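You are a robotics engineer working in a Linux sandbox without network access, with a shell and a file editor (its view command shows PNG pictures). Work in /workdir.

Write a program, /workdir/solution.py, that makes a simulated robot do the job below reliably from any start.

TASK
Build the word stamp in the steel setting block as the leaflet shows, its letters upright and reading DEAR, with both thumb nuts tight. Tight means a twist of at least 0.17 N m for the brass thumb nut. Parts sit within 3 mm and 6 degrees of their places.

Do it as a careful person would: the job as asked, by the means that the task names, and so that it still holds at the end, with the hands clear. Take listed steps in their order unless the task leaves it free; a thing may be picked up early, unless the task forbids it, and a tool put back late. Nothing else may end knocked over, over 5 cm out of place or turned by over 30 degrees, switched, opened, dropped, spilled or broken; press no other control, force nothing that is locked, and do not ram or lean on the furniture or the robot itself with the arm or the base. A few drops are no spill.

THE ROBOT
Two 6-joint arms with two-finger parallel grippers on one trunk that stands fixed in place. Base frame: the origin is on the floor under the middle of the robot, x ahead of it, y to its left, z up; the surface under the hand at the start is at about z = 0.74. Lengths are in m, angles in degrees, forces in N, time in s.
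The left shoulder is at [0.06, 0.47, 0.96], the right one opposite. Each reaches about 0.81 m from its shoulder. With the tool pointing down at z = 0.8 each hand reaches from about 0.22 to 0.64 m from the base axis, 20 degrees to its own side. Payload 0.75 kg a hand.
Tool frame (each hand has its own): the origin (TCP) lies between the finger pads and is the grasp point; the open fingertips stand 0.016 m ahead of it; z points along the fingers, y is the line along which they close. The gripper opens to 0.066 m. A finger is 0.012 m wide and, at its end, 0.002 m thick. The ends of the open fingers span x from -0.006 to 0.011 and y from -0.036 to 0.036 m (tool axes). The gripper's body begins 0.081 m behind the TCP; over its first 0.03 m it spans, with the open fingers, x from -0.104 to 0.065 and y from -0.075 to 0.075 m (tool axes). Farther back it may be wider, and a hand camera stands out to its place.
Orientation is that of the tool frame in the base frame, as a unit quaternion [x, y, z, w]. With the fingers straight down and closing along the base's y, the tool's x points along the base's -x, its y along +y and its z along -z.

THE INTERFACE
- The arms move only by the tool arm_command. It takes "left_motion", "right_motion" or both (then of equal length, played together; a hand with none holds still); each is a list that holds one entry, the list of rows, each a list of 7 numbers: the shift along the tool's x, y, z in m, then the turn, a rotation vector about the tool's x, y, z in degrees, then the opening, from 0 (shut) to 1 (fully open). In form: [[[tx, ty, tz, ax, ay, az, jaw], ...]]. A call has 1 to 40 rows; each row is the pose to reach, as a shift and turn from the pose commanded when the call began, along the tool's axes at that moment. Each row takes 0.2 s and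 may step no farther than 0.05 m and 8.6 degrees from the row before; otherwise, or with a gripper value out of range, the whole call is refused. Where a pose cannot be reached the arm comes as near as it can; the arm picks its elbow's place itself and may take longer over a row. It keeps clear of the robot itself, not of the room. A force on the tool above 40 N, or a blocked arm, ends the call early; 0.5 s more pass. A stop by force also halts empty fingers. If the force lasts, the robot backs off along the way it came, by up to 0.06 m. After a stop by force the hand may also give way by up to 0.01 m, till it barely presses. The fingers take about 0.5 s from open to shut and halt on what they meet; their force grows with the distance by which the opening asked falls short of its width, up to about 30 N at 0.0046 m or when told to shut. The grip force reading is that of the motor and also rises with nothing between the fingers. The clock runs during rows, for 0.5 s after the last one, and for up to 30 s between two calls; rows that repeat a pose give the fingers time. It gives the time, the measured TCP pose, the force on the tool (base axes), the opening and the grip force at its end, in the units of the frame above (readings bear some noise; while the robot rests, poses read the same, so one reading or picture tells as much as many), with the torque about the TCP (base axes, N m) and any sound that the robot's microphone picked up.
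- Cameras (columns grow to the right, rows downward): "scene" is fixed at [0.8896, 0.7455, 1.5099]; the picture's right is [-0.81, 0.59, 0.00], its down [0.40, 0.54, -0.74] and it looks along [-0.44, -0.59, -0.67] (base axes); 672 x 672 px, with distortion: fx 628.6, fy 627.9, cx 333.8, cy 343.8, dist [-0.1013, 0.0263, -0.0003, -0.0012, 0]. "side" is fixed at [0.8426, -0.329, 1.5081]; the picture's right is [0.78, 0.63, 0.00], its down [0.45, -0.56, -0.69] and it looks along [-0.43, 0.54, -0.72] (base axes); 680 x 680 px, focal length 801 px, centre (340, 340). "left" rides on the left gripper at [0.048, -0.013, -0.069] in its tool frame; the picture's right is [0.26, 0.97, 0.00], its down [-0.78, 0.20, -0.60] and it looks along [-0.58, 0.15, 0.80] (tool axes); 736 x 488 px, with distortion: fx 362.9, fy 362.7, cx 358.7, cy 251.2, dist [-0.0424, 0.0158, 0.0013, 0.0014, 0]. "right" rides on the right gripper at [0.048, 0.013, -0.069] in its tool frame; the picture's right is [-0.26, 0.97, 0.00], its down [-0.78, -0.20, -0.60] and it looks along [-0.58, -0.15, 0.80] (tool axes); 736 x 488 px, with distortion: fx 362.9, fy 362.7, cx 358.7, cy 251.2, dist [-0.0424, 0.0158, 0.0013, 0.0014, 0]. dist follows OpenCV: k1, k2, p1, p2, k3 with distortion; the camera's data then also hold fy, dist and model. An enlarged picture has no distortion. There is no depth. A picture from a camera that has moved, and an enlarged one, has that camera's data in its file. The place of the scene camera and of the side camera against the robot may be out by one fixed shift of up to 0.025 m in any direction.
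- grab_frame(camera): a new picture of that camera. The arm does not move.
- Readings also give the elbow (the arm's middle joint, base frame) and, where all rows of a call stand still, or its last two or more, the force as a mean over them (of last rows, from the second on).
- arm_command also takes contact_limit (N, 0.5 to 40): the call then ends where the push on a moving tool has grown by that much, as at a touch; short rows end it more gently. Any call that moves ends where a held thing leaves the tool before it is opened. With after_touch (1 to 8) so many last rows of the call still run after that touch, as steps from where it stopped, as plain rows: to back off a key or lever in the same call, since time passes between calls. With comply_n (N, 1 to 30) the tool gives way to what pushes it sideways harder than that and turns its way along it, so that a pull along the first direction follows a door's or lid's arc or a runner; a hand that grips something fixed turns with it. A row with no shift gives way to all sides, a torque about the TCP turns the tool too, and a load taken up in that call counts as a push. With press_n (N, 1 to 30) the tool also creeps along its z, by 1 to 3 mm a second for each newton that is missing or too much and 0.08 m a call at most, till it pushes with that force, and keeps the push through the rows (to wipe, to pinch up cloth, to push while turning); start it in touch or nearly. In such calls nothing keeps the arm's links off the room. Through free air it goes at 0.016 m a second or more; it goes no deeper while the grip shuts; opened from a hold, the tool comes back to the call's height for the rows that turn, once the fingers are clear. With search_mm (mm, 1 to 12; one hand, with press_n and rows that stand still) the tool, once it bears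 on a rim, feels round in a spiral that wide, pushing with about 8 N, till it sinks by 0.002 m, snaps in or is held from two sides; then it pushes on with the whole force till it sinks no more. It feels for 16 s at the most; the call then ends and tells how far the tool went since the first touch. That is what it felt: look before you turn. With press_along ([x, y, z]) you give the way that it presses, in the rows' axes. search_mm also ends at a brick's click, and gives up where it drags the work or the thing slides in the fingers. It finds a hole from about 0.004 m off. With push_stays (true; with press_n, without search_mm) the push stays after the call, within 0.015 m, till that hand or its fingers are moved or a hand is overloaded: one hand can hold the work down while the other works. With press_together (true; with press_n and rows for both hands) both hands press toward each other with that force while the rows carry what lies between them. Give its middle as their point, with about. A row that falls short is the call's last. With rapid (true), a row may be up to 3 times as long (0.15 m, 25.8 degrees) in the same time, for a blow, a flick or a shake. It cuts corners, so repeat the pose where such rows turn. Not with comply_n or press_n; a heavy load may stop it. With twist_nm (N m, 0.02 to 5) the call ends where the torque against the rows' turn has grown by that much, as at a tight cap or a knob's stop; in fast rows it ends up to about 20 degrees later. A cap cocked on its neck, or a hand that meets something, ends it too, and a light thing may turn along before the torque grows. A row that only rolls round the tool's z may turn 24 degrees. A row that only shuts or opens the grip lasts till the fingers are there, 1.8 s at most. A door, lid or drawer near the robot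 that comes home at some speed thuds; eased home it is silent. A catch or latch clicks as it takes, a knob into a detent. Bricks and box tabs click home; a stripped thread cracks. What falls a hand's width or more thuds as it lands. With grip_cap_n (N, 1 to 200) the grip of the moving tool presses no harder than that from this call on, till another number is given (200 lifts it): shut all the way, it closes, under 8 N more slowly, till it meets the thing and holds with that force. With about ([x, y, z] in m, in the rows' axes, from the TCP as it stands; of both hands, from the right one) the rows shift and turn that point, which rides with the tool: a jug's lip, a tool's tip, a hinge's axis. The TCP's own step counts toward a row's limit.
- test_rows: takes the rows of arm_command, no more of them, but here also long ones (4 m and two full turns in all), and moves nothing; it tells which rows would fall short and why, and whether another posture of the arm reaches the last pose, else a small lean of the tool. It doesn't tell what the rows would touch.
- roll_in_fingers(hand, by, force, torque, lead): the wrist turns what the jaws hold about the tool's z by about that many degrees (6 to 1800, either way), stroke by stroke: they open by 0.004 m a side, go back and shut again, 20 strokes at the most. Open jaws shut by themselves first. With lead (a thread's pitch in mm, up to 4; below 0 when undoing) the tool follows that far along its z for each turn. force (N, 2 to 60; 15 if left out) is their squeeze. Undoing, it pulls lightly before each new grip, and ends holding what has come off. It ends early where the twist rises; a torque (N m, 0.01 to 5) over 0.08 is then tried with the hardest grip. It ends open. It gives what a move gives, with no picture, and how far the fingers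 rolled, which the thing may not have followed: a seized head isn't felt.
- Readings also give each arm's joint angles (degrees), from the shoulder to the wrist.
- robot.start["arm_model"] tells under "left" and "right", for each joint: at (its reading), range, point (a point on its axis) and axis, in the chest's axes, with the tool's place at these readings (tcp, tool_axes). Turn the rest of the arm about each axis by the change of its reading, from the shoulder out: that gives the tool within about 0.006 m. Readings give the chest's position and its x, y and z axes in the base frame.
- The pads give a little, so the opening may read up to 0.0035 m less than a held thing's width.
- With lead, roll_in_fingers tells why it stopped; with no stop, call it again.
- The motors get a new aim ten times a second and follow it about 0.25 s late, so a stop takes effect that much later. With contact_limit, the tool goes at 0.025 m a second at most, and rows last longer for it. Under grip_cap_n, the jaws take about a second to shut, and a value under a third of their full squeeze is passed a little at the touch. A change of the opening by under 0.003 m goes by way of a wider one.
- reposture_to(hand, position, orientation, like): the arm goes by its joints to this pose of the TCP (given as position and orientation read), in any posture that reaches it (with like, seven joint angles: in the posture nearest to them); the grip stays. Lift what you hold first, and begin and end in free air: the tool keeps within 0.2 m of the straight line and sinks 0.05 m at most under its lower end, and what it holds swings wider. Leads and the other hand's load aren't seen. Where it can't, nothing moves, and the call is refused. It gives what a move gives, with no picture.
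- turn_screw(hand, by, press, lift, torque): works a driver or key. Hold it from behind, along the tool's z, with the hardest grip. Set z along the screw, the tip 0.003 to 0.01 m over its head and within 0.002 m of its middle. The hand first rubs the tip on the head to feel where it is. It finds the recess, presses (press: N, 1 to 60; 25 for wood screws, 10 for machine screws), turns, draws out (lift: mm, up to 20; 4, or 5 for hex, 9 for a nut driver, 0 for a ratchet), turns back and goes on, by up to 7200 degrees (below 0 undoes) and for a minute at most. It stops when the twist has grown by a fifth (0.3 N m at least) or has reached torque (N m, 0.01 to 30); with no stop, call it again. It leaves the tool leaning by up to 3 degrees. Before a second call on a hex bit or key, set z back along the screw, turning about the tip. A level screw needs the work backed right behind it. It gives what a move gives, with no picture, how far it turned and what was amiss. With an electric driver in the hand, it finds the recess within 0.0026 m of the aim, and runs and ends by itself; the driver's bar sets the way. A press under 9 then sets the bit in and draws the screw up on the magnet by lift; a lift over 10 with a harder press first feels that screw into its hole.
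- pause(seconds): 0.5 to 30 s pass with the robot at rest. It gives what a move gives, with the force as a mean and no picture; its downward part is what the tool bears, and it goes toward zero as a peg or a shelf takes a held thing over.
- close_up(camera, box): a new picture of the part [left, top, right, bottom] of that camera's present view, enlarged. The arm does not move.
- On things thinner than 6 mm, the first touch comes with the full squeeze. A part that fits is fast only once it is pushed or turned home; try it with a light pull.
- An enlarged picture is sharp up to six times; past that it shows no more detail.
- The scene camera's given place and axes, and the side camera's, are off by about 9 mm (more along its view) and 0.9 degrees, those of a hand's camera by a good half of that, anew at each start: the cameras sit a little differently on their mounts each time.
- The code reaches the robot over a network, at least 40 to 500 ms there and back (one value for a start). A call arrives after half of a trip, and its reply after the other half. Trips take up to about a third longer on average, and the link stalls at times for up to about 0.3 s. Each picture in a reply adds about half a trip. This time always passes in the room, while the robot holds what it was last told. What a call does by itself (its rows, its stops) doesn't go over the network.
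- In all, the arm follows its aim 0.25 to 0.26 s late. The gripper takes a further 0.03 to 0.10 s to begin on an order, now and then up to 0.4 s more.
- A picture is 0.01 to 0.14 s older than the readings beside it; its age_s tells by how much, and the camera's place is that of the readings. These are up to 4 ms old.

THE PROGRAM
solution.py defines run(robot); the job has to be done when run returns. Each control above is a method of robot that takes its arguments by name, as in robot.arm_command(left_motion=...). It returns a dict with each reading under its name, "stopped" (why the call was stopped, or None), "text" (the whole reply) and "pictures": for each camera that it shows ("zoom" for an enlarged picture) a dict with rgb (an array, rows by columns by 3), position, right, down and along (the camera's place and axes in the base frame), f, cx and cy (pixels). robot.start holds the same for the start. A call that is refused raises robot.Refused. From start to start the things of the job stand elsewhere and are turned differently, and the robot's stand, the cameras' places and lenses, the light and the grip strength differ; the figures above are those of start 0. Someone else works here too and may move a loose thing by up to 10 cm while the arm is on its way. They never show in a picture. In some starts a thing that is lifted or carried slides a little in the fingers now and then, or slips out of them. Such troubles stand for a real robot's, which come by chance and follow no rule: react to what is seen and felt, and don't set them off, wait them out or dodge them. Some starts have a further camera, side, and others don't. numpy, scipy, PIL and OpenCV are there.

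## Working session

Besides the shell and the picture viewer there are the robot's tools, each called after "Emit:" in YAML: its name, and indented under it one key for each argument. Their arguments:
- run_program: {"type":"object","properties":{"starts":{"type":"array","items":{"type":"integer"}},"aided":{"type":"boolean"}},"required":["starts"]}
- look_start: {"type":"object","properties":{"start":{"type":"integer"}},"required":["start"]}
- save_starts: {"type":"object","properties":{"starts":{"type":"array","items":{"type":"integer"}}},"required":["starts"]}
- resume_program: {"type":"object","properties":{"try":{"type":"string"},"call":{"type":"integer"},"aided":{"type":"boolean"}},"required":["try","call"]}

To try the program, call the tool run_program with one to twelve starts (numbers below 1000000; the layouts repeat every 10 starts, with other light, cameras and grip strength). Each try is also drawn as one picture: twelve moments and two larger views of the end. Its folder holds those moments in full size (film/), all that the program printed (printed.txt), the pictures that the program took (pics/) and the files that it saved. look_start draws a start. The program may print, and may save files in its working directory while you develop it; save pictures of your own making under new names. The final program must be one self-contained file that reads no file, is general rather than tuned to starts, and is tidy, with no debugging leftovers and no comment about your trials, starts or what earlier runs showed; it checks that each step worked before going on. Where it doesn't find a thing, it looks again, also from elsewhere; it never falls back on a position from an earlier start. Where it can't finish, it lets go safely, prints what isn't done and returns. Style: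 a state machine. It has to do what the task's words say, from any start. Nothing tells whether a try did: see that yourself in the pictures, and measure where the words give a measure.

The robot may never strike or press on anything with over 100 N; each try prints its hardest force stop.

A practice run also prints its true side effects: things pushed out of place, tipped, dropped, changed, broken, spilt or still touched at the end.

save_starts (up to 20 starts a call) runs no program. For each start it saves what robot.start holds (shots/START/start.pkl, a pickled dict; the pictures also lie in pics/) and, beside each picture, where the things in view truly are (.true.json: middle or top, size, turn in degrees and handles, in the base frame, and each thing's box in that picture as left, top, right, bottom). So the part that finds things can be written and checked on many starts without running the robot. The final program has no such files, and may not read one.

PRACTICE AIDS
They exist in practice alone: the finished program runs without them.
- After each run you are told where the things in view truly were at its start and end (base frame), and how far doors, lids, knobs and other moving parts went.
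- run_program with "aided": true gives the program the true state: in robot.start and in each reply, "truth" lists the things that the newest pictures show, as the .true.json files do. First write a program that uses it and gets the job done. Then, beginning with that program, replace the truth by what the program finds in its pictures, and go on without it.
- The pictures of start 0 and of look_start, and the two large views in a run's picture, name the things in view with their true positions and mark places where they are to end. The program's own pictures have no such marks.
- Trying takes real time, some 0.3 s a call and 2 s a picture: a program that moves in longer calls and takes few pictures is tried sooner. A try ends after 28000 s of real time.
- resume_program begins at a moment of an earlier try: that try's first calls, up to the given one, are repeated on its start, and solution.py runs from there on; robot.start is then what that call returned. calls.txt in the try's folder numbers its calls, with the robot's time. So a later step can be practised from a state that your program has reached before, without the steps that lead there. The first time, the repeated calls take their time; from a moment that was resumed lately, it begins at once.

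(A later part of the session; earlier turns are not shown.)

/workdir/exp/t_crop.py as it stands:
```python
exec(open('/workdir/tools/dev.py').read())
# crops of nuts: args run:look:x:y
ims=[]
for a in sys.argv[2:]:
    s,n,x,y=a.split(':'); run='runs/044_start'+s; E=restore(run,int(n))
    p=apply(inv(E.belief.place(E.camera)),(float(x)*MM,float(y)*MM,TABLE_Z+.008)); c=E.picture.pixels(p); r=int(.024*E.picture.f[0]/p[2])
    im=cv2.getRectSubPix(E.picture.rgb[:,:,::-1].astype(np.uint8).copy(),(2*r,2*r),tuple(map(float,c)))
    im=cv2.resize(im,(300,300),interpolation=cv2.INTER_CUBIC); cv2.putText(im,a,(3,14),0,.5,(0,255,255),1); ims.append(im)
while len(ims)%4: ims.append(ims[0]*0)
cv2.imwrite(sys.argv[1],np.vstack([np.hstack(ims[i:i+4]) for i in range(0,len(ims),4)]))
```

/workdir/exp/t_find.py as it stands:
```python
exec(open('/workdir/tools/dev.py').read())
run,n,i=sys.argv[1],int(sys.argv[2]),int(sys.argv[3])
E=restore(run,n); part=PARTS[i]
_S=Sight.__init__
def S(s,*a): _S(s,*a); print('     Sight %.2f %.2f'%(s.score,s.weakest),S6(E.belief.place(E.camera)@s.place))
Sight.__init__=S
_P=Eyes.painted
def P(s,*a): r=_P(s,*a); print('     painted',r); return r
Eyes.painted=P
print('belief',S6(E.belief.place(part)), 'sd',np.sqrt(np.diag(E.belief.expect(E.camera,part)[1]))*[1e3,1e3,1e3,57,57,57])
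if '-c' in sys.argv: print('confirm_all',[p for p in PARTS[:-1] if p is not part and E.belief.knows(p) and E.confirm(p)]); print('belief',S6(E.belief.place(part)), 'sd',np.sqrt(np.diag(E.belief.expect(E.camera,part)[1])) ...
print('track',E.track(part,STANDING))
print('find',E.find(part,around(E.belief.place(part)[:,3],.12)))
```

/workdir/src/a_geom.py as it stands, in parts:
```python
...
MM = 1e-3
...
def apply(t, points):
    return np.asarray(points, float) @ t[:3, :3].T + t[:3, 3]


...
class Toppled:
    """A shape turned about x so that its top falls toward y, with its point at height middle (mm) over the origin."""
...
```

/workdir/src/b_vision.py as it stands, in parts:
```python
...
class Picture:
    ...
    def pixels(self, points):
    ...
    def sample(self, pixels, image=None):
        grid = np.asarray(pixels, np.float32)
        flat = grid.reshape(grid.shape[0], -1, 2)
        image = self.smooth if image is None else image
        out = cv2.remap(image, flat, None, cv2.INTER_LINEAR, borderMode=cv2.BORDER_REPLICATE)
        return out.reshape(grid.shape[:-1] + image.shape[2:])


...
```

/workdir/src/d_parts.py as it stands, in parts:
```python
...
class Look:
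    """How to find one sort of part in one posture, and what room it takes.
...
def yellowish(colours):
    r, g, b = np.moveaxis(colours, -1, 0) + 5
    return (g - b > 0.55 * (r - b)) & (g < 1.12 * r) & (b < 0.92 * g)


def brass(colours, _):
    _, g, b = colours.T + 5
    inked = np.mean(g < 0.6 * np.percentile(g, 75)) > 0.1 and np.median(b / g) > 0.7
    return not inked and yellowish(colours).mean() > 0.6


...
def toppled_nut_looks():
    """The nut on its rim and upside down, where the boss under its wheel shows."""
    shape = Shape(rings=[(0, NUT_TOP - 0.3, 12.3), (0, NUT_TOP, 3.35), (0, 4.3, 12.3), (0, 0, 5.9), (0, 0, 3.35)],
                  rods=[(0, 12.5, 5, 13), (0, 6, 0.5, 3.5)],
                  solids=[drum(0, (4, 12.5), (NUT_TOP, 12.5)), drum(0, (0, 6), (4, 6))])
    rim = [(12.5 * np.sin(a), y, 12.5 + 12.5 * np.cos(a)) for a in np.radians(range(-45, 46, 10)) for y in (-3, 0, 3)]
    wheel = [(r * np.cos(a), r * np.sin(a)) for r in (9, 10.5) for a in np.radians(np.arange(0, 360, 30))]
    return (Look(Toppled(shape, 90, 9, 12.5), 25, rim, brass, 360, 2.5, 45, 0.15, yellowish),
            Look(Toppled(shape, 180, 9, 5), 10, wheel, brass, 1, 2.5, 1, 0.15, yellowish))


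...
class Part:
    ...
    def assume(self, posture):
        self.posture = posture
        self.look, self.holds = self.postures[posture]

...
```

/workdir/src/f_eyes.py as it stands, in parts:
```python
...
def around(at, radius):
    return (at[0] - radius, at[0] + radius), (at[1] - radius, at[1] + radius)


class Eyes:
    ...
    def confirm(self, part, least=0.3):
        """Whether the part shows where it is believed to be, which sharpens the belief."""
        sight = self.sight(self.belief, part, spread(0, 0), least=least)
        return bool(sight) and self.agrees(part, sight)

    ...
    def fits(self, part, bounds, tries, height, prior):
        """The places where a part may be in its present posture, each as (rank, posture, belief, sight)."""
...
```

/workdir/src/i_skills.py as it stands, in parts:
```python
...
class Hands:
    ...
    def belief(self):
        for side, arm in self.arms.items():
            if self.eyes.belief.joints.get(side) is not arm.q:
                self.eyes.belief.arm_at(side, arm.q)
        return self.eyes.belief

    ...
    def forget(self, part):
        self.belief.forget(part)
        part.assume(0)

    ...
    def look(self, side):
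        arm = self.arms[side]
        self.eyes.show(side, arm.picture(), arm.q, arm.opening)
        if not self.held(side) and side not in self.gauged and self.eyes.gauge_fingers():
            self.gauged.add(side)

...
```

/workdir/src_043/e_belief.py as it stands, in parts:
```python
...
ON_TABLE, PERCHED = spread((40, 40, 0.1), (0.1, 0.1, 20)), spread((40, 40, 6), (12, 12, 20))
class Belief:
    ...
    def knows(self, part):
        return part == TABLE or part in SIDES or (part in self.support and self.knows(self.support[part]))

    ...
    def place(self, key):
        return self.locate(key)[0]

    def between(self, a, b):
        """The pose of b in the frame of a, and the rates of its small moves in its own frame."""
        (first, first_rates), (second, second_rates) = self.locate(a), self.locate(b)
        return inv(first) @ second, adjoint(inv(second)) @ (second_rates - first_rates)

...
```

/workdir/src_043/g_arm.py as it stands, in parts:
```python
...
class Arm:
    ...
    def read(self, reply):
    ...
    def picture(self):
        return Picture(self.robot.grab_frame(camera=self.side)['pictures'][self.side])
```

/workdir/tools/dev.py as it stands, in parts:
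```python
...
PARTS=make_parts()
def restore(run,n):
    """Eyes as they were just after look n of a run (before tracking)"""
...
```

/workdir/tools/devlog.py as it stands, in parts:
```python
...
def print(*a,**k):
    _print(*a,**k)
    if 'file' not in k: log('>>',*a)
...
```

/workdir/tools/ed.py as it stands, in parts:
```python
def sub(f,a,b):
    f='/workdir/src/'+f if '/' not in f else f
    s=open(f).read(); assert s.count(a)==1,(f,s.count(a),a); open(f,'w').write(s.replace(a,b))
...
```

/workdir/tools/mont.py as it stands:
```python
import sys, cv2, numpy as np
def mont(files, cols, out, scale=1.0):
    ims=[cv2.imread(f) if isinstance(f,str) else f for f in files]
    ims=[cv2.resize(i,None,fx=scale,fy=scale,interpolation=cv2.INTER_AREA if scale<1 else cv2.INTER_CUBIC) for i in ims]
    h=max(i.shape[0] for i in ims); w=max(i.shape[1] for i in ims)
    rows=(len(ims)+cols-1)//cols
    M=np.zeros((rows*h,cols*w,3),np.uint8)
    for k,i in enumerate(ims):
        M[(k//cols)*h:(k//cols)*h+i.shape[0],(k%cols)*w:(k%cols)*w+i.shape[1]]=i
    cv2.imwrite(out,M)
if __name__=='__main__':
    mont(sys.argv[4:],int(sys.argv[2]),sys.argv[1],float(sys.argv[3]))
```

View /tmp/c.png

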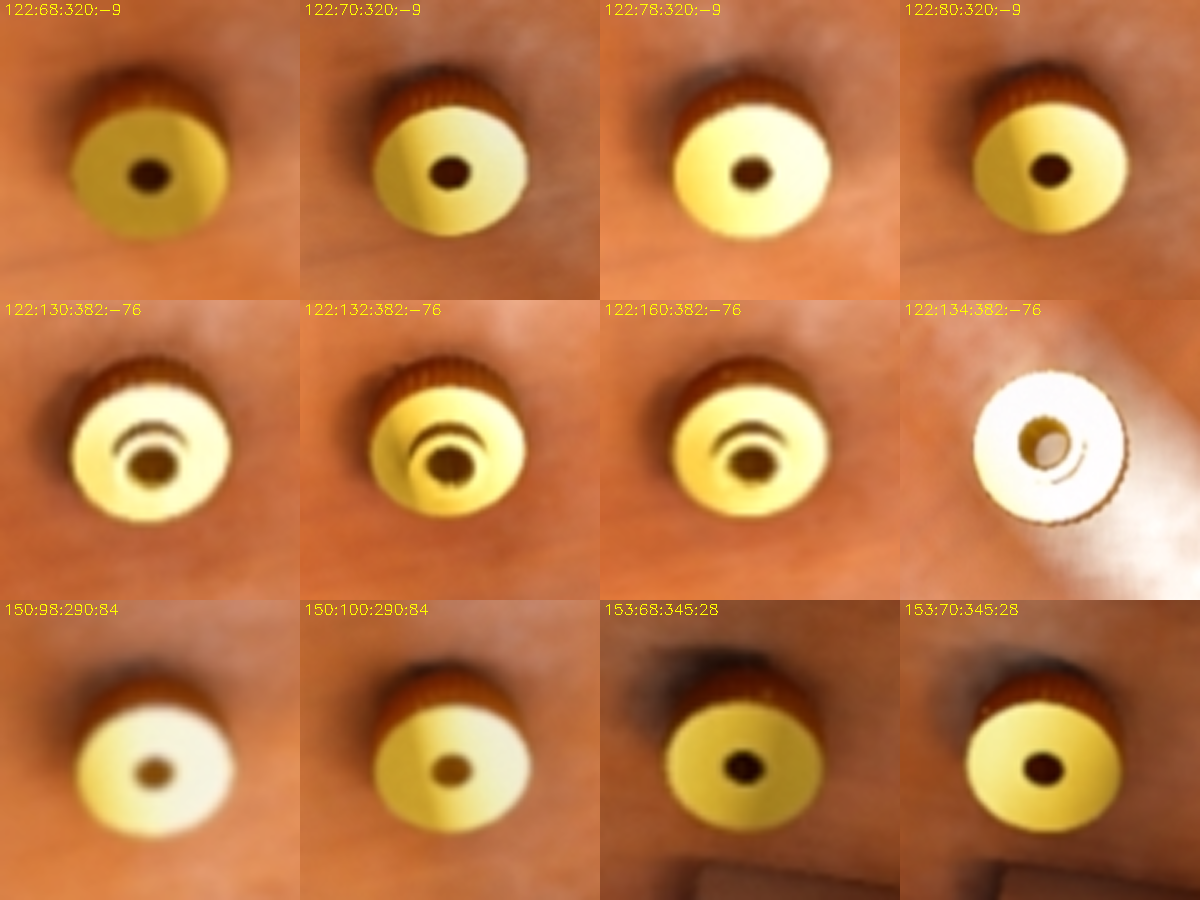

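```bash
cd /workdir; cat > exp/t_post.py <<'E'
exec(open('/workdir/tools/dev.py').read())
if len(sys.argv)>1: exec(open(sys.argv[1]).read())
C='''122:68:320:-9:0 122:70:320:-9:0 122:78:320:-9:0 122:80:320:-9:0 150:15:444:-134:0 150:88:346:-6:0 150:90:346:-6:0 150:98:290:84:0 150:100:290:84:0 153:68:345:28:0 153:70:345:28:0 153:119:384:-32:0 153:121:384:-32:0 156:71:323:-31:0 156:73:323:-31:0 156:285:352:16:0 156:287:352:16:0 147:69:282:-4:0 147:71:282:-4:0 148:86:362:-8:0 148:89:362:-8:0 148:93:362:-8:0 148:177:339:44:0 148:179:339:44:0
122:130:382:-76:2 122:132:382:-76:2 122:140:382:-76:2 122:142:382:-76:2 122:150:382:-76:2 122:160:382:-76:2 122:162:382:-76:2 122:172:382:-76:2 122:192:382:-76:2 156:132:403:-77:2 156:156:380:-37:2 156:158:380:-37:2 156:194:380:-37:2 156:230:380:-37:2
150:52:320:-79:1 150:54:320:-79:1 150:60:320:-79:1 153:43:441:157:1 153:45:441:157:1 156:43:421:45:1 156:45:421:45:1 148:56:443:-16:1 148:58:443:-16:1 148:146:399:21:1 148:148:399:21:1 122:105:358:-80:1 122:107:358:-80:1 147:120:352:-61:1'''.split()
for a in C:
    s,n,x,y,t=a.split(':'); E=restore('runs/044_start'+s,int(n)); at=np.array([float(x),float(y)])*MM
    part=min(PARTS[7:9],key=lambda p:np.linalg.norm(E.belief.place(p)[:2,3]-at) if E.belief.knows(p) else 0.02); E.belief.forget(part)
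    for p in PARTS[:-1]:
        if E.belief.knows(p): E.confirm(p)
    out=[]
    for k in range(3):
        part.assume(k); f=list(E.fits(part,around(at,.015),1,0.0,ON_TABLE))
        out.append(max([(r,si.score,si.weakest) for r,_,_,si in f],default=(0,0,0)))
    w=int(np.argmax([o[0] for o in out])) if max(out)[0] else -1
    print('%-20s'%a,'z%.2f'%E.belief.place(E.side)[2,3],' | '.join('%.3f %.2f %.2f'%o for o in out),'->',w,'' if w==int(t) else 'XXX',flush=True)
E
time python exp/t_post.py
```

```text
122:68:320:-9:0      z0.93 0.392 0.72 0.70 | 0.329 0.63 0.58 | 0.000 0.00 0.00 -> 0 
122:70:320:-9:0      z0.86 0.398 0.73 0.73 | 0.324 0.65 0.58 | 0.417 0.70 0.67 -> 2 XXX
122:78:320:-9:0      z0.93 0.510 0.94 0.91 | 0.351 0.70 0.61 | 0.437 0.70 0.69 -> 0 
122:80:320:-9:0      z0.86 0.397 0.76 0.73 | 0.000 0.00 0.00 | 0.000 0.00 0.00 -> 0 
150:15:444:-134:0    z0.86 0.397 0.73 0.72 | 0.000 0.00 0.00 | 0.000 0.00 0.00 -> 0 
150:88:346:-6:0      z0.93 0.432 0.78 0.77 | 0.000 0.00 0.00 | 0.000 0.00 0.00 -> 0 
150:90:346:-6:0      z0.86 0.362 0.68 0.66 | 0.000 0.00 0.00 | 0.000 0.00 0.00 -> 0 
150:98:290:84:0      z0.93 0.439 0.82 0.80 | 0.311 0.63 0.55 | 0.000 0.00 0.00 -> 0 
150:100:290:84:0     z0.86 0.342 0.64 0.62 | 0.000 0.00 0.00 | 0.000 0.00 0.00 -> 0 
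153:68:345:28:0      z0.93 0.369 0.67 0.66 | 0.000 0.00 0.00 | 0.380 0.64 0.62 -> 2 XXX
153:70:345:28:0      z0.86 0.418 0.77 0.76 | 0.349 0.62 0.62 | 0.000 0.00 0.00 -> 0 
153:119:384:-32:0    z0.93 0.345 0.67 0.62 | 0.319 0.62 0.59 | 0.000 0.00 0.00 -> 0 
153:121:384:-32:0    z0.86 0.431 0.81 0.79 | 0.362 0.76 0.71 | 0.000 0.00 0.00 -> 0 
156:71:323:-31:0     z0.93 0.441 0.83 0.79 | 0.420 0.75 0.69 | 0.392 0.67 0.62 -> 0 
156:73:323:-31:0     z0.86 0.428 0.81 0.79 | 0.000 0.00 0.00 | 0.000 0.00 0.00 -> 0 
156:285:352:16:0     z0.93 0.432 0.78 0.77 | 0.363 0.65 0.63 | 0.393 0.64 0.64 -> 0 
156:287:352:16:0     z0.86 0.416 0.81 0.76 | 0.343 0.67 0.63 | 0.000 0.00 0.00 -> 0 
147:69:282:-4:0      z0.93 0.455 0.89 0.81 | 0.000 0.00 0.00 | 0.000 0.00 0.00 -> 0 
147:71:282:-4:0      z0.86 0.414 0.76 0.76 | 0.348 0.67 0.64 | 0.407 0.67 0.65 -> 0 
148:86:362:-8:0      z0.86 0.000 0.00 0.00 | 0.000 0.00 0.00 | 0.000 0.00 0.00 -> -1 XXX
148:89:362:-8:0      z0.86 0.542 0.95 0.94 | 0.000 0.00 0.00 | 0.000 0.00 0.00 -> 0 
148:93:362:-8:0      z0.86 0.482 0.90 0.88 | 0.341 0.64 0.61 | 0.357 0.64 0.57 -> 0 
148:177:339:44:0     z0.93 0.444 0.83 0.79 | 0.346 0.70 0.60 | 0.000 0.00 0.00 -> 0 
148:179:339:44:0     z0.86 0.433 0.81 0.79 | 0.349 0.62 0.61 | 0.000 0.00 0.00 -> 0 
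122:130:382:-76:2    z0.93 0.498 0.94 0.91 | 0.377 0.70 0.65 | 0.507 0.81 0.80 -> 2 
122:132:382:-76:2    z0.86 0.396 0.73 0.72 | 0.000 0.00 0.00 | 0.538 0.91 0.86 -> 2 
122:140:382:-76:2    z0.93 0.510 0.94 0.91 | 0.372 0.68 0.65 | 0.516 0.85 0.82 -> 2 
122:142:382:-76:2    z0.86 0.402 0.77 0.73 | 0.354 0.65 0.64 | 0.490 0.85 0.79 -> 2 
122:150:382:-76:2    z0.93 0.463 0.89 0.83 | 0.476 0.79 0.78 | 0.484 0.78 0.77 -> 2 
122:160:382:-76:2    z0.93 0.510 0.94 0.91 | 0.410 0.80 0.71 | 0.507 0.81 0.80 -> 0 XXX
122:162:382:-76:2    z0.86 0.397 0.73 0.72 | 0.316 0.67 0.58 | 0.493 0.82 0.79 -> 2 
122:172:382:-76:2    z0.86 0.396 0.73 0.72 | 0.000 0.00 0.00 | 0.461 0.82 0.74 -> 2 
122:192:382:-76:2    z0.86 0.408 0.77 0.74 | 0.000 0.00 0.00 | 0.562 0.94 0.90 -> 2 
156:132:403:-77:2    z0.86 0.401 0.76 0.74 | 0.387 0.76 0.71 | 0.448 0.79 0.72 -> 2 
156:156:380:-37:2    z0.93 0.447 0.88 0.81 | 0.419 0.71 0.69 | 0.524 0.83 0.81 -> 2 
156:158:380:-37:2    z0.86 0.379 0.71 0.70 | 0.000 0.00 0.00 | 0.501 0.85 0.80 -> 2 
156:194:380:-37:2    z0.86 0.404 0.77 0.73 | 0.322 0.62 0.57 | 0.455 0.79 0.73 -> 2 
156:230:380:-37:2    z0.86 0.410 0.76 0.75 | 0.334 0.65 0.60 | 0.489 0.82 0.78 -> 2 
150:52:320:-79:1     z0.86 0.000 0.00 0.00 | 0.000 0.00 0.00 | 0.000 0.00 0.00 -> -1 XXX
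150:54:320:-79:1     z0.86 0.000 0.00 0.00 | 0.000 0.00 0.00 | 0.000 0.00 0.00 -> -1 XXX
150:60:320:-79:1     z0.86 0.000 0.00 0.00 | 0.419 0.73 0.73 | 0.000 0.00 0.00 -> 1 
153:43:441:157:1     z0.93 0.000 0.00 0.00 | 0.411 0.80 0.71 | 0.000 0.00 0.00 -> 1 
153:45:441:157:1     z0.86 0.000 0.00 0.00 | 0.518 0.92 0.91 | 0.000 0.00 0.00 -> 1 
156:43:421:45:1      z0.93 0.000 0.00 0.00 | 0.253 0.72 0.45 | 0.000 0.00 0.00 -> 1 
156:45:421:45:1      z0.86 0.000 0.00 0.00 | 0.491 0.90 0.89 | 0.000 0.00 0.00 -> 1 
148:56:443:-16:1     z0.93 0.000 0.00 0.00 | 0.404 0.78 0.72 | 0.000 0.00 0.00 -> 1 
148:58:443:-16:1     z0.86 0.000 0.00 0.00 | 0.479 0.87 0.84 | 0.000 0.00 0.00 -> 1 
148:146:399:21:1     z0.93 0.000 0.00 0.00 | 0.401 0.72 0.72 | 0.000 0.00 0.00 -> 1 
148:148:399:21:1     z0.86 0.000 0.00 0.00 | 0.373 0.68 0.67 | 0.000 0.00 0.00 -> 1 
122:105:358:-80:1    z0.93 0.000 0.00 0.00 | 0.423 0.80 0.73 | 0.000 0.00 0.00 -> 1 
122:107:358:-80:1    z0.86 0.000 0.00 0.00 | 0.397 0.82 0.78 | 0.000 0.00 0.00 -> 1 
147:120:352:-61:1    z0.86 0.000 0.00 0.00 | 0.419 0.83 0.81 | 0.000 0.00 0.00 -> 1 
real	1m49.519s
user	2m31.745s
sys	0m8.061s
```

```bash
cd /workdir; python exp/t_crop.py /tmp/c.png 150:92:346:-6 150:52:320:-79 150:54:320:-79 150:60:320:-79 148:86:362:-8 148:89:362:-8 156:160:380:-37 156:162:380:-37 2>&1 | tail -1; ls runs/044_start156/v1[5-7]*.jpg runs/044_start150/v0[4-9]*.jpg; grep -n "sight .*nut NO" runs/044_start*/log.txt | cut -c1-140; grep -n "sight .*nut NO" runs/04[23]_start*/log.txt | cut -c1-140 | wc -l
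```

```text
FileNotFoundError: [Errno 2] No such file or directory: 'runs/044_start156/v160.pkl'
runs/044_start150/v050.jpg
runs/044_start150/v052.jpg
runs/044_start150/v054.jpg
runs/044_start150/v056.jpg
runs/044_start150/v058.jpg
runs/044_start150/v060.jpg
runs/044_start150/v063.jpg
runs/044_start150/v066.jpg
runs/044_start150/v068.jpg
runs/044_start150/v077.jpg
runs/044_start150/v088.jpg
runs/044_start150/v090.jpg
runs/044_start150/v092.jpg
runs/044_start150/v098.jpg
runs/044_start156/v156.jpg
runs/044_start156/v158.jpg
runs/044_start156/v161.jpg
runs/044_start156/v168.jpg
runs/044_start156/v170.jpg
runs/044_start156/v173.jpg
runs/044_start122/log.txt:162:     sight first nut NO 0.61,0.61/0.88 moved [-3.18  0.62 -0.08  0.03  0.03  0.  ]
runs/044_start122/log.txt:288:     sight second nut NO 0.62,0.55/0.89 moved [ 0.21  0.39 -0.01 -0.02  0.06  0.02]
runs/044_start122/log.txt:311:     sight second nut NO 0.65,0.60/0.88 moved [ 0.09  0.41  0.01 -0.01  0.06  0.02]
runs/044_start122/log.txt:334:     sight second nut NO 0.63,0.57/0.88 moved [ 0.36  0.21 -0.08  0.    0.06  0.03]
runs/044_start122/log.txt:358:     sight second nut NO 0.63,0.59/0.88 moved [ 0.13  0.42  0.01 -0.01  0.06  0.03]
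runs/044_start122/log.txt:381:     sight second nut NO 0.63,0.57/0.88 moved [ 0.07  0.43 -0.   -0.01  0.07  0.02]
runs/044_start122/log.txt:404:     sight second nut NO 0.59,0.50/0.88 moved [ 0.17 -0.43 -0.01  0.03  0.04  0.02]
runs/044_start122/log.txt:475:     sight first nut NO 0.79,0.74/0.68 moved [-0.14 -0.12 -0.1  -0.01 -0.03 -0.04]
runs/044_start122/log.txt:476:     sight first nut NO 0.75,0.66/0.71 moved [-0.26 -0.14 -0.15 -0.01 -0.01  0.08]
runs/044_start147/log.txt:311:     sight second nut NO 0.50,0.50/0.50 moved [ 0.03 -0.04 -0.08 -0.   -0.   -0.15]
runs/044_start147/log.txt:316:     sight second nut NO 0.15,0.11/0.33 moved [-0.05  0.01  0.11  0.01  0.01  0.09]
runs/044_start147/log.txt:333:     sight second nut NO 0.31,0.30/0.88 moved [-0.31 -0.09  0.1  -0.   -0.02 -0.55]
runs/044_start150/log.txt:37:     sight first nut NO 0.44,0.36/0.64 moved [-0.22  0.07  0.63 -0.    0.1  -0.06]
runs/044_start150/log.txt:38:     sight first nut NO 0.56,0.47/0.64 moved [-0.27  1.19 -0.04  0.01 -0.02 -0.01]
runs/044_start150/log.txt:164:     sight first nut NO 0.50,0.47/0.65 moved [ 0.17 -0.05  0.03 -0.    0.   -0.22]
runs/044_start150/log.txt:236:     sight second nut NO 0.67,0.59/0.91 moved [ 0.24 -0.34 -0.05  0.01 -0.05 -0.04]
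runs/044_start156/log.txt:123:     sight second nut NO 0.60,0.49/0.31 moved [-0.25 -0.18  0.28 -0.04 -0.03 -0.02]
runs/044_start156/log.txt:325:     sight second nut NO 0.74,0.73/0.88 moved [-0.32  0.08  0.02 -0.01 -0.03 -0.  ]
runs/044_start156/log.txt:350:     sight second nut NO 0.78,0.78/0.88 moved [-0.47  0.17  0.01 -0.01 -0.03 -0.  ]
runs/044_start156/log.txt:375:     sight second nut NO 0.73,0.73/0.88 moved [-0.39 -0.09 -0.01  0.01 -0.06 -0.01]
runs/044_start156/log.txt:400:     sight second nut NO 0.67,0.67/0.88 moved [-0.22 -0.26  0.04  0.05 -0.08 -0.01]
runs/044_start156/log.txt:425:     sight second nut NO 0.72,0.66/0.88 moved [-0.35 -0.07  0.03  0.02 -0.08 -0.04]
runs/044_start156/log.txt:450:     sight second nut NO 0.74,0.72/0.88 moved [-0.45  0.12  0.04 -0.01 -0.04 -0.  ]
50
```

```bash
cd /workdir; python exp/t_crop.py /tmp/c.png 150:92:290:84 150:52:320:-79 150:54:320:-79 150:60:320:-79 148:86:362:-8 148:89:362:-8 156:161:380:-37 156:173:380:-37 2>&1 | tail -1; grep -n "sight .*nut NO" runs/04[23]_start*/log.txt | awk '{split($6,a,","); if (a[1]>0.55) print}' | cut -c1-140
```

```text
runs/042_start134/log.txt:716:     sight first nut NO 0.76,0.65/1.00 moved [-0.16  0.29 -0.07 -0.01  0.02 -0.03]
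runs/042_start139/log.txt:783:     sight first nut NO 0.75,0.71/1.00 moved [ 0.26  1.07 -0.1   0.01 -0.03  0.  ]
runs/042_start143/log.txt:759:     sight second nut NO 0.73,0.66/0.89 moved [ 0.75  1.85 -0.16 -0.01  0.03 -0.07]
runs/042_start144/log.txt:1477:     sight first nut NO 1.00,1.00/0.23 moved [ 1.7  -0.87 -0.38 -2.74 -3.76 -0.05]
runs/043_start147/log.txt:76:     sight first nut NO 0.77,0.67/0.79 moved [ 0.02 -0.12 -0.07  0.02 -0.03 -0.01]
runs/043_start147/log.txt:77:     sight first nut NO 0.73,0.63/0.79 moved [-0.29  0.74  0.01  0.03  0.    0.01]
runs/043_start148/log.txt:35:     sight second nut NO 0.79,0.74/0.66 moved [-0.09  0.17  0.13 -0.02 -0.04  0.  ]
runs/043_start148/log.txt:289:     sight second nut NO 0.79,0.74/0.66 moved [-0.03  0.17  0.13  0.01 -0.03 -0.04]
runs/043_start148/log.txt:290:     sight second nut NO 0.79,0.74/0.66 moved [-0.01  0.22  0.1   0.02 -0.03  0.01]
runs/043_start150/log.txt:37:     sight first nut NO 0.67,0.55/0.64 moved [-0.19  0.91  0.01  0.01 -0.01 -0.01]
runs/043_start150/log.txt:248:     sight second nut NO 0.73,0.69/0.80 moved [-0.05  0.21 -0.11  0.04 -0.01  0.01]
runs/043_start150/log.txt:249:     sight second nut NO 0.73,0.69/0.80 moved [-0.05  0.32 -0.22  0.06 -0.01  0.02]
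runs/043_start150/log.txt:878:     sight first nut NO 0.79,0.70/1.00 moved [-0.14  0.28 -0.37  0.07 -0.05  0.  ]
```

View /tmp/c.png

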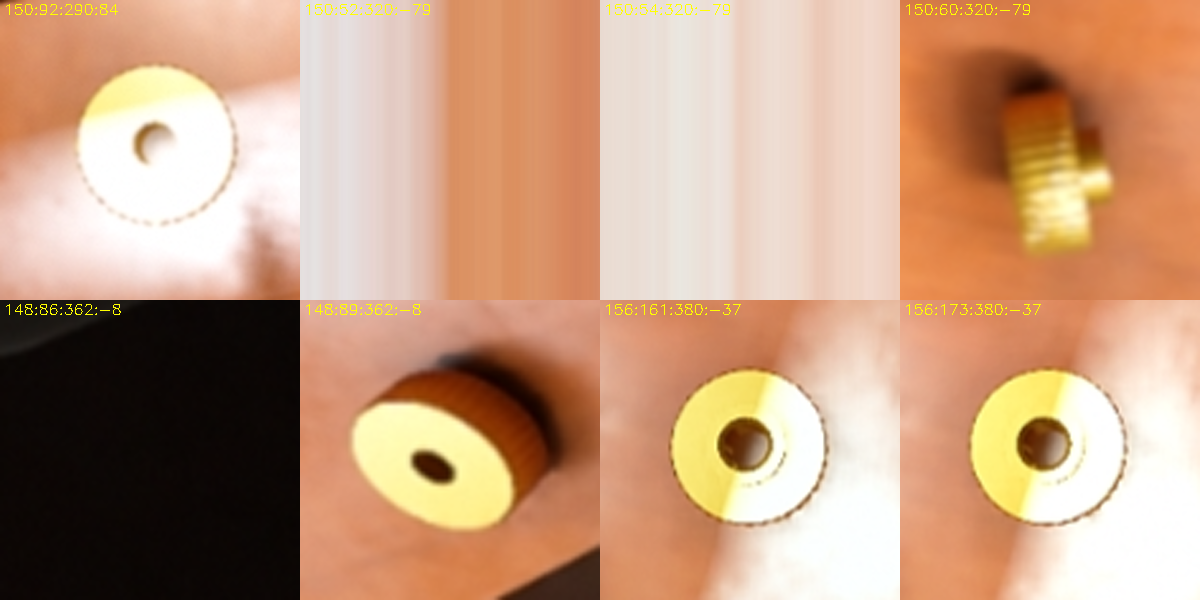

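```bash
cd /workdir; cp -r src src_044; cat > exp/t_col.py <<'E'
exec(open('/workdir/tools/dev.py').read())
for a in sys.argv[1:]:
    s,n,i=a.split(':'); E=restore('runs/'+s,int(n)); part=PARTS[int(i)]
    place=E.belief.between(E.camera,part)[0]; px=E.picture.pixels(apply(place,part.look.spots)); c=E.picture.sample(px[None])[0]
    print(a,part.posture,'yellow %.2f'%yellowish(c).mean(),'min',np.sort(c.min(axis=1))[::3].round(),'rgb',np.median(c,axis=0).round())
E
lk(){ head -$2 runs/$1/log.txt | grep "look v" | tail -1 | sed 's/.*look v0*\([0-9]*\).*/\1/'; }
python exp/t_col.py 044_start122:134:8 044_start150:92:8 044_start156:161:8 042_start134:$(lk 042_start134 716):7 042_start139:$(lk 042_start139 783):7 042_start143:$(lk 042_start143 759):8 043_start147:$(lk 043_start147 76):7 043_start148:$(lk 043_start148 35):8 043_start150:$(lk 043_start150 248):8 043_start150:$(lk 043_start150 878):7 044_start122:$(lk 044_start122 475):7
```

```text
044_start122:134:8 2 yellow 0.08 min [219. 235. 246. 251. 251. 252. 252. 253.] rgb [254. 252. 252.]
044_start150:92:8 0 yellow 0.17 min [152. 230. 245. 254. 254. 255. 255. 255.] rgb [255. 255. 255.]
044_start156:161:8 2 yellow 0.58 min [106. 110. 120. 124. 196. 252. 253. 253.] rgb [252. 253. 188.]
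042_start134:296:7 0 yellow 0.21 min [205. 221. 239. 243. 248. 253. 254. 255.] rgb [255. 255. 247.]
042_start139:327:7 0 yellow 0.50 min [179. 197. 209. 223. 236. 243. 246. 251.] rgb [255. 255. 233.]
042_start143:310:8 0 yellow 0.50 min [192. 195. 197. 198. 201. 202. 203. 204.] rgb [219. 217. 200.]
043_start147:33:7 0 yellow 0.25 min [222. 230. 234. 240. 244. 248. 250. 253.] rgb [255. 255. 244.]
043_start148:15:8 0 yellow 0.08 min [231. 234. 235. 236. 239. 240. 245. 249.] rgb [255. 255. 238.]
043_start150:103:8 0 yellow 0.50 min [208. 216. 221. 229. 234. 239. 241. 243.] rgb [255. 255. 234.]
043_start150:374:7 0 yellow 0.46 min [200. 220. 224. 228. 238. 245. 252. 254.] rgb [255. 255. 236.]
044_start122:222:7 0 yellow 0.58 min [211. 213. 214. 216. 217. 220. 222. 223.] rgb [241. 239. 217.]
```

```bash
cd /workdir; cat > /tmp/e.py <<'E'
exec(open('/workdir/tools/ed.py').read())
f='src/d_parts.py'
sub(f,"""    return not inked and yellowish(colours).mean() > 0.6
""","""    glaring = colours.min(axis=1) > 200
    return not inked and (yellowish(colours) | glaring).mean() > 0.6
""")
sub(f,"""    wheel = [(r * np.cos(a), r * np.sin(a)) for r in (9, 10.5) for a in np.radians(np.arange(0, 360, 30))]
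    return (Look(Toppled(shape, 90, 9, 12.5), 25, rim, brass, 360, 2.5, 45, 0.15, yellowish),
            Look(Toppled(shape, 180, 9, 5), 10, wheel, brass, 1, 2.5, 1, 0.15, yellowish))
""","""    spots = [(r * np.cos(a), r * np.sin(a), z) for r, z in ((5.9, 11.3), (9, 10), (10.5, 10))
             for a in np.radians(np.arange(0, 360, 30))]

    def bossed(colours, which):
        flank, wheel = np.split(colours, [which[:12].sum()])
        return brass(wheel, which) and (len(flank) > 7 or flank[:, 1].min(initial=255) < 0.8 * np.median(wheel[:, 1]))

    return (Look(Toppled(shape, 90, 9, 12.5), 25, rim, brass, 360, 2.5, 45, 0.15, yellowish),
            Look(Toppled(shape, 180, 9, 5), 10, spots, bossed, 1, 2.5, 1, 0.15, yellowish))
""")
E
python /tmp/e.py; cat > /tmp/p.py <<'E'
_p=PARTS[7].postures[2][0].paint
def pp(c,w):
    f,wh=np.split(c,[w[:12].sum()]); print('      flank',len(f),(f[:,1]/np.median(wh[:,1])).round(2)); return _p(c,w)
PARTS[7].postures[2][0].paint=pp
E
sed -i "s/^150:52:320:-79:1 150:54:320:-79:1 /122:134:382:-76:2 156:161:380:-37:2 150:92:290:84:0 /" exp/t_post.py;  python exp/t_post.py /tmp/p.py
```

```text
      flank 8 [1.01 1.05 1.01 1.01 1.01 1.   1.   1.01]
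122:68:320:-9:0      z0.93 0.392 0.72 0.70 | 0.329 0.63 0.58 | 0.000 0.00 0.00 -> 0 
      flank 7 [1.08 1.08 1.06 1.01 0.92 0.77 0.7 ]
122:70:320:-9:0      z0.86 0.398 0.73 0.73 | 0.324 0.65 0.58 | 0.417 0.70 0.67 -> 2 XXX
      flank 7 [1.   1.01 1.   1.   1.   0.98 0.96]
122:78:320:-9:0      z0.93 0.510 0.94 0.91 | 0.351 0.70 0.61 | 0.000 0.00 0.00 -> 0 
      flank 7 [1.12 1.12 1.1  1.02 0.85 0.68 0.66]
122:80:320:-9:0      z0.86 0.397 0.76 0.73 | 0.000 0.00 0.00 | 0.000 0.00 0.00 -> 0 
      flank 7 [1.24 1.23 1.16 1.01 0.9  0.9  0.9 ]
150:15:444:-134:0    z0.86 0.397 0.73 0.72 | 0.000 0.00 0.00 | 0.000 0.00 0.00 -> 0 
      flank 7 [1.26 1.24 1.15 0.98 0.81 0.81 0.81]
150:88:346:-6:0      z0.93 0.432 0.78 0.77 | 0.000 0.00 0.00 | 0.000 0.00 0.00 -> 0 
      flank 7 [1.04 1.04 1.03 0.99 0.95 0.84 0.78]
150:90:346:-6:0      z0.86 0.362 0.68 0.66 | 0.000 0.00 0.00 | 0.000 0.00 0.00 -> 0 
      flank 7 [1.03 1.02 1.02 1.   1.01 1.   0.99]
150:98:290:84:0      z0.93 0.439 0.82 0.80 | 0.311 0.63 0.55 | 0.000 0.00 0.00 -> 0 
      flank 7 [1.08 1.08 1.05 0.99 0.88 0.74 0.73]
150:100:290:84:0     z0.86 0.342 0.64 0.62 | 0.000 0.00 0.00 | 0.000 0.00 0.00 -> 0 
      flank 7 [0.85 0.86 0.91 1.   1.08 1.15 1.15]
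153:68:345:28:0      z0.93 0.369 0.67 0.66 | 0.000 0.00 0.00 | 0.000 0.00 0.00 -> 0 
      flank 7 [0.85 0.89 0.97 1.03 1.09 1.12 1.12]
153:70:345:28:0      z0.86 0.418 0.77 0.76 | 0.349 0.62 0.62 | 0.000 0.00 0.00 -> 0 
      flank 7 [1.23 1.2  1.13 1.   0.87 0.81 0.81]
153:119:384:-32:0    z0.93 0.345 0.67 0.62 | 0.319 0.62 0.59 | 0.000 0.00 0.00 -> 0 
      flank 7 [1.12 1.12 1.09 1.02 0.94 0.83 0.78]
153:121:384:-32:0    z0.86 0.431 0.81 0.79 | 0.362 0.76 0.71 | 0.000 0.00 0.00 -> 0 
      flank 8 [1.06 1.17 1.06 1.01 1.   0.98 0.99 1.  ]
156:71:323:-31:0     z0.93 0.441 0.83 0.79 | 0.420 0.75 0.69 | 0.384 0.63 0.61 -> 0 
      flank 7 [1.02 1.02 1.02 1.02 0.98 0.91 0.85]
156:73:323:-31:0     z0.86 0.428 0.81 0.79 | 0.000 0.00 0.00 | 0.000 0.00 0.00 -> 0 
      flank 7 [1.12 1.12 1.06 1.   0.9  0.8  0.74]
156:285:352:16:0     z0.93 0.432 0.78 0.77 | 0.363 0.65 0.63 | 0.000 0.00 0.00 -> 0 
      flank 7 [1.07 1.07 1.06 1.03 0.93 0.83 0.78]
156:287:352:16:0     z0.86 0.416 0.81 0.76 | 0.343 0.67 0.63 | 0.000 0.00 0.00 -> 0 
      flank 8 [1.01 1.06 1.02 1.01 0.99 0.99 0.99 0.98]
147:69:282:-4:0      z0.93 0.455 0.89 0.81 | 0.000 0.00 0.00 | 0.000 0.00 0.00 -> 0 
      flank 7 [1.36 1.34 1.26 1.02 0.72 0.7  0.71]
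147:71:282:-4:0      z0.86 0.414 0.76 0.76 | 0.348 0.67 0.64 | 0.407 0.67 0.65 -> 0 
148:86:362:-8:0      z0.86 0.000 0.00 0.00 | 0.000 0.00 0.00 | 0.000 0.00 0.00 -> -1 XXX
      flank 7 [1.02 1.01 0.98 0.99 0.96 0.95 1.01]
148:89:362:-8:0      z0.86 0.542 0.95 0.94 | 0.000 0.00 0.00 | 0.000 0.00 0.00 -> 0 
      flank 7 [1.03 1.04 1.03 0.98 0.98 1.01 1.04]
148:93:362:-8:0      z0.86 0.482 0.90 0.88 | 0.341 0.64 0.61 | 0.000 0.00 0.00 -> 0 
      flank 7 [1.06 1.05 1.04 1.01 0.97 0.93 0.9 ]
148:177:339:44:0     z0.93 0.444 0.83 0.79 | 0.346 0.70 0.60 | 0.000 0.00 0.00 -> 0 
      flank 7 [1.11 1.12 1.1  1.04 0.94 0.84 0.79]
148:179:339:44:0     z0.86 0.433 0.81 0.79 | 0.349 0.62 0.61 | 0.000 0.00 0.00 -> 0 
      flank 7 [0.98 0.75 0.54 0.48 0.58 0.72 0.97]
122:130:382:-76:2    z0.93 0.498 0.94 0.91 | 0.377 0.70 0.65 | 0.507 0.81 0.80 -> 2 
      flank 7 [0.97 0.57 0.4  0.37 0.34 0.44 0.77]
122:132:382:-76:2    z0.86 0.396 0.73 0.72 | 0.000 0.00 0.00 | 0.538 0.91 0.86 -> 2 
      flank 7 [0.97 0.69 0.56 0.51 0.5  0.65 0.9 ]
122:140:382:-76:2    z0.93 0.510 0.94 0.91 | 0.372 0.68 0.65 | 0.516 0.85 0.82 -> 2 
      flank 7 [0.96 0.59 0.39 0.36 0.34 0.5  0.72]
122:142:382:-76:2    z0.86 0.402 0.77 0.73 | 0.354 0.65 0.64 | 0.490 0.85 0.79 -> 2 
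      flank 7 [0.96 0.71 0.53 0.5  0.49 0.6  0.86]
122:150:382:-76:2    z0.93 0.463 0.89 0.83 | 0.476 0.79 0.78 | 0.484 0.78 0.77 -> 2 
      flank 7 [0.96 0.68 0.5  0.45 0.52 0.63 0.9 ]
122:160:382:-76:2    z0.93 0.510 0.94 0.91 | 0.410 0.80 0.71 | 0.507 0.81 0.80 -> 0 XXX
      flank 7 [0.93 0.59 0.43 0.39 0.34 0.44 0.67]
122:162:382:-76:2    z0.86 0.397 0.73 0.72 | 0.316 0.67 0.58 | 0.493 0.82 0.79 -> 2 
      flank 7 [0.95 0.58 0.42 0.38 0.35 0.46 0.77]
122:172:382:-76:2    z0.86 0.396 0.73 0.72 | 0.000 0.00 0.00 | 0.461 0.82 0.74 -> 2 
      flank 7 [0.93 0.57 0.4  0.37 0.37 0.43 0.71]
122:192:382:-76:2    z0.86 0.408 0.77 0.74 | 0.000 0.00 0.00 | 0.562 0.94 0.90 -> 2 
      flank 7 [0.91 0.41 0.27 0.29 0.21 0.36 0.71]
156:132:403:-77:2    z0.86 0.401 0.76 0.74 | 0.387 0.76 0.71 | 0.448 0.79 0.72 -> 2 
      flank 7 [0.94 0.6  0.32 0.33 0.35 0.53 0.88]
156:156:380:-37:2    z0.93 0.447 0.88 0.81 | 0.419 0.71 0.69 | 0.524 0.83 0.81 -> 2 
      flank 7 [0.92 0.35 0.28 0.28 0.19 0.32 0.78]
156:158:380:-37:2    z0.86 0.379 0.71 0.70 | 0.000 0.00 0.00 | 0.501 0.85 0.80 -> 2 
      flank 7 [0.95 0.41 0.28 0.27 0.22 0.39 0.76]
156:194:380:-37:2    z0.86 0.404 0.77 0.73 | 0.322 0.62 0.57 | 0.455 0.79 0.73 -> 2 
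      flank 7 [0.94 0.42 0.27 0.29 0.19 0.31 0.75]
156:230:380:-37:2    z0.86 0.410 0.76 0.75 | 0.334 0.65 0.60 | 0.489 0.82 0.78 -> 2 
      flank 8 [1.   1.   0.92 0.8  0.87 1.   1.   1.  ]
122:134:382:-76:2    z0.81 0.343 0.63 0.60 | 0.000 0.00 0.00 | 0.000 0.00 0.00 -> 0 XXX
      flank 8 [0.96 0.97 0.97 1.08 1.08 1.07 1.08 1.08]
156:161:380:-37:2    z0.81 0.423 0.76 0.73 | 0.371 0.64 0.64 | 0.000 0.00 0.00 -> 0 XXX
      flank 8 [1. 1. 1. 1. 1. 1. 1. 1.]
150:92:290:84:0      z0.81 0.369 0.69 0.64 | 0.000 0.00 0.00 | 0.361 0.63 0.59 -> 0 
150:60:320:-79:1     z0.86 0.000 0.00 0.00 | 0.419 0.73 0.73 | 0.000 0.00 0.00 -> 1 
      flank 7 [2.45 2.97 0.88 0.63 0.9  1.66 1.28]
153:43:441:157:1     z0.93 0.000 0.00 0.00 | 0.411 0.80 0.71 | 0.000 0.00 0.00 -> 1 
153:45:441:157:1     z0.86 0.000 0.00 0.00 | 0.518 0.92 0.91 | 0.000 0.00 0.00 -> 1 
156:43:421:45:1      z0.93 0.000 0.00 0.00 | 0.253 0.72 0.45 | 0.000 0.00 0.00 -> 1 
      flank 7 [1.42 1.   0.61 1.56 1.56 2.26 2.35]
156:45:421:45:1      z0.86 0.000 0.00 0.00 | 0.491 0.90 0.89 | 0.000 0.00 0.00 -> 1 
      flank 7 [0.92 1.56 1.72 1.03 1.55 1.62 1.43]
148:56:443:-16:1     z0.93 0.000 0.00 0.00 | 0.404 0.78 0.72 | 0.000 0.00 0.00 -> 1 
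      flank 7 [1.54 1.14 1.24 0.98 0.87 0.9  0.87]
148:58:443:-16:1     z0.86 0.000 0.00 0.00 | 0.479 0.87 0.84 | 0.000 0.00 0.00 -> 1 
      flank 7 [1.12 1.51 0.82 0.64 1.24 1.5  1.94]
148:146:399:21:1     z0.93 0.000 0.00 0.00 | 0.401 0.72 0.72 | 0.000 0.00 0.00 -> 1 
      flank 7 [1.59 1.61 0.93 1.5  1.39 1.17 1.3 ]
148:148:399:21:1     z0.86 0.000 0.00 0.00 | 0.373 0.68 0.67 | 0.000 0.00 0.00 -> 1 
      flank 7 [1.03 0.69 0.55 0.81 0.81 1.5  1.21]
122:105:358:-80:1    z0.93 0.000 0.00 0.00 | 0.423 0.80 0.73 | 0.000 0.00 0.00 -> 1 
122:107:358:-80:1    z0.86 0.000 0.00 0.00 | 0.397 0.82 0.78 | 0.000 0.00 0.00 -> 1 
      flank 8 [1.56 0.92 0.91 0.99 1.97 1.61 1.89 1.37]
147:120:352:-61:1    z0.86 0.000 0.00 0.00 | 0.419 0.83 0.81 | 0.000 0.00 0.00 -> 1 
```

```bash
cd /workdir; cat > /tmp/e.py <<'E'
exec(open('/workdir/tools/ed.py').read())
f='src/d_parts.py'
sub(f,"((5.9, 11.3), (9, 10), (10.5, 10))","((5.9, 11.3), (7.2, 10), (10, 10))")
sub(f,"""        flank, wheel = np.split(colours, [which[:12].sum()])
        return brass(wheel, which) and (len(flank) > 7 or flank[:, 1].min(initial=255) < 0.8 * np.median(wheel[:, 1]))
""","""        \"\"\"Unless it is seen from right above, the boss shows a dark flank.\"\"\"
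        flank, wheel = np.split(colours, [which[:12].sum()])
        return len(flank) > 2 and len(wheel) > 5 and brass(wheel, which) and (
            which[12:].all() or np.median(flank[:, 1]) < 0.85 * np.median(wheel[:, 1]))
""")
E
python /tmp/e.py; python exp/t_post.py | awk '{print}' | grep "XXX\|:2 " ; for a in "044_start122 134 8" "044_start122 144 8" "044_start156 161 8" "044_start150 92 8"; do python exp/t_find.py runs/$a 2>&1| grep "^track\|Error"; done
```

```text
148:86:362:-8:0      z0.86 0.000 0.00 0.00 | 0.000 0.00 0.00 | 0.000 0.00 0.00 -> -1 XXX
122:130:382:-76:2    z0.93 0.498 0.94 0.91 | 0.377 0.70 0.65 | 0.507 0.81 0.80 -> 2 
122:132:382:-76:2    z0.86 0.396 0.73 0.72 | 0.000 0.00 0.00 | 0.538 0.91 0.86 -> 2 
122:140:382:-76:2    z0.93 0.510 0.94 0.91 | 0.372 0.68 0.65 | 0.516 0.85 0.82 -> 2 
122:142:382:-76:2    z0.86 0.402 0.77 0.73 | 0.354 0.65 0.64 | 0.490 0.85 0.79 -> 2 
122:150:382:-76:2    z0.93 0.463 0.89 0.83 | 0.476 0.79 0.78 | 0.484 0.78 0.77 -> 2 
122:160:382:-76:2    z0.93 0.510 0.94 0.91 | 0.410 0.80 0.71 | 0.507 0.81 0.80 -> 0 XXX
122:162:382:-76:2    z0.86 0.397 0.73 0.72 | 0.316 0.67 0.58 | 0.493 0.82 0.79 -> 2 
122:172:382:-76:2    z0.86 0.396 0.73 0.72 | 0.000 0.00 0.00 | 0.461 0.82 0.74 -> 2 
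122:192:382:-76:2    z0.86 0.408 0.77 0.74 | 0.000 0.00 0.00 | 0.562 0.94 0.90 -> 2 
156:132:403:-77:2    z0.86 0.401 0.76 0.74 | 0.387 0.76 0.71 | 0.448 0.79 0.72 -> 2 
156:156:380:-37:2    z0.93 0.447 0.88 0.81 | 0.419 0.71 0.69 | 0.524 0.83 0.81 -> 2 
156:158:380:-37:2    z0.86 0.379 0.71 0.70 | 0.000 0.00 0.00 | 0.501 0.85 0.80 -> 2 
156:194:380:-37:2    z0.86 0.404 0.77 0.73 | 0.322 0.62 0.57 | 0.455 0.79 0.73 -> 2 
156:230:380:-37:2    z0.86 0.410 0.76 0.75 | 0.334 0.65 0.60 | 0.489 0.82 0.78 -> 2 
122:134:382:-76:2    z0.81 0.343 0.63 0.60 | 0.000 0.00 0.00 | 0.000 0.00 0.00 -> 0 XXX
156:161:380:-37:2    z0.81 0.423 0.76 0.73 | 0.371 0.64 0.64 | 0.000 0.00 0.00 -> 0 XXX
track True
track True
track True
track True
```

```bash
cd /workdir; sed -n 478,545p runs/044_start122/log.txt | grep -v "^   #" | cut -c1-170 | head -30; ls runs/044_start122/s2[2-9]*_CHOOSE.pkl runs/044_start147/s1[5-9]*CHOOSE.pkl runs/044_start148/s2*CHOOSE.pkl
```

```text
     find handle True posture 1 0.78,0.76 table [ 427.44 -132.56    0.      0.04    0.01   29.11]
     examined handle True 1
>>   -> posture 1 [ 427.44 -132.56  739.15    0.04    0.01   29.11]
== CHOOSE handle at 222 cpu 218
      sits handle False table [ 427.44 -132.56    0.      0.04    0.01   29.11]
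!! TROUBLE there is no way to get at the handle
>> CHOOSE there is no way to get at the handle
== RECOVER handle at 222 cpu 218
== SURVEY handle at 226 cpu 218
== CHOOSE handle at 226 cpu 218
      sits handle False table [ 427.44 -132.56    0.      0.04    0.01   29.11]
!! TROUBLE there is no way to get at the handle
>> CHOOSE there is no way to get at the handle
== RECOVER handle at 226 cpu 219
== SURVEY handle at 230 cpu 219
== CHOOSE handle at 230 cpu 219
      sits handle False table [ 427.44 -132.56    0.      0.04    0.01   29.11]
!! TROUBLE there is no way to get at the handle
>> CHOOSE there is no way to get at the handle
== RECOVER handle at 230 cpu 219
== SURVEY handle at 234 cpu 219
== CHOOSE handle at 234 cpu 219
      sits handle False table [ 427.44 -132.56    0.      0.04    0.01   29.11]
!! TROUBLE there is no way to get at the handle
>> CHOOSE there is no way to get at the handle
== RECOVER handle at 234 cpu 220
== SURVEY handle at 238 cpu 220
== CHOOSE handle at 238 cpu 220
      sits handle False table [ 427.44 -132.56    0.      0.04    0.01   29.11]
!! TROUBLE there is no way to get at the handle
runs/044_start122/s222_CHOOSE.pkl
runs/044_start122/s226_CHOOSE.pkl
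runs/044_start122/s230_CHOOSE.pkl
runs/044_start122/s234_CHOOSE.pkl
runs/044_start122/s238_CHOOSE.pkl
runs/044_start122/s242_CHOOSE.pkl
runs/044_start122/s246_CHOOSE.pkl
runs/044_start147/s152_CHOOSE.pkl
runs/044_start147/s178_CHOOSE.pkl
runs/044_start147/s182_CHOOSE.pkl
runs/044_start147/s186_CHOOSE.pkl
runs/044_start147/s190_CHOOSE.pkl
runs/044_start147/s194_CHOOSE.pkl
runs/044_start147/s198_CHOOSE.pkl
runs/044_start148/s206_CHOOSE.pkl
runs/044_start148/s210_CHOOSE.pkl
runs/044_start148/s214_CHOOSE.pkl
runs/044_start148/s218_CHOOSE.pkl
runs/044_start148/s222_CHOOSE.pkl
runs/044_start148/s226_CHOOSE.pkl
runs/044_start148/s230_CHOOSE.pkl
```

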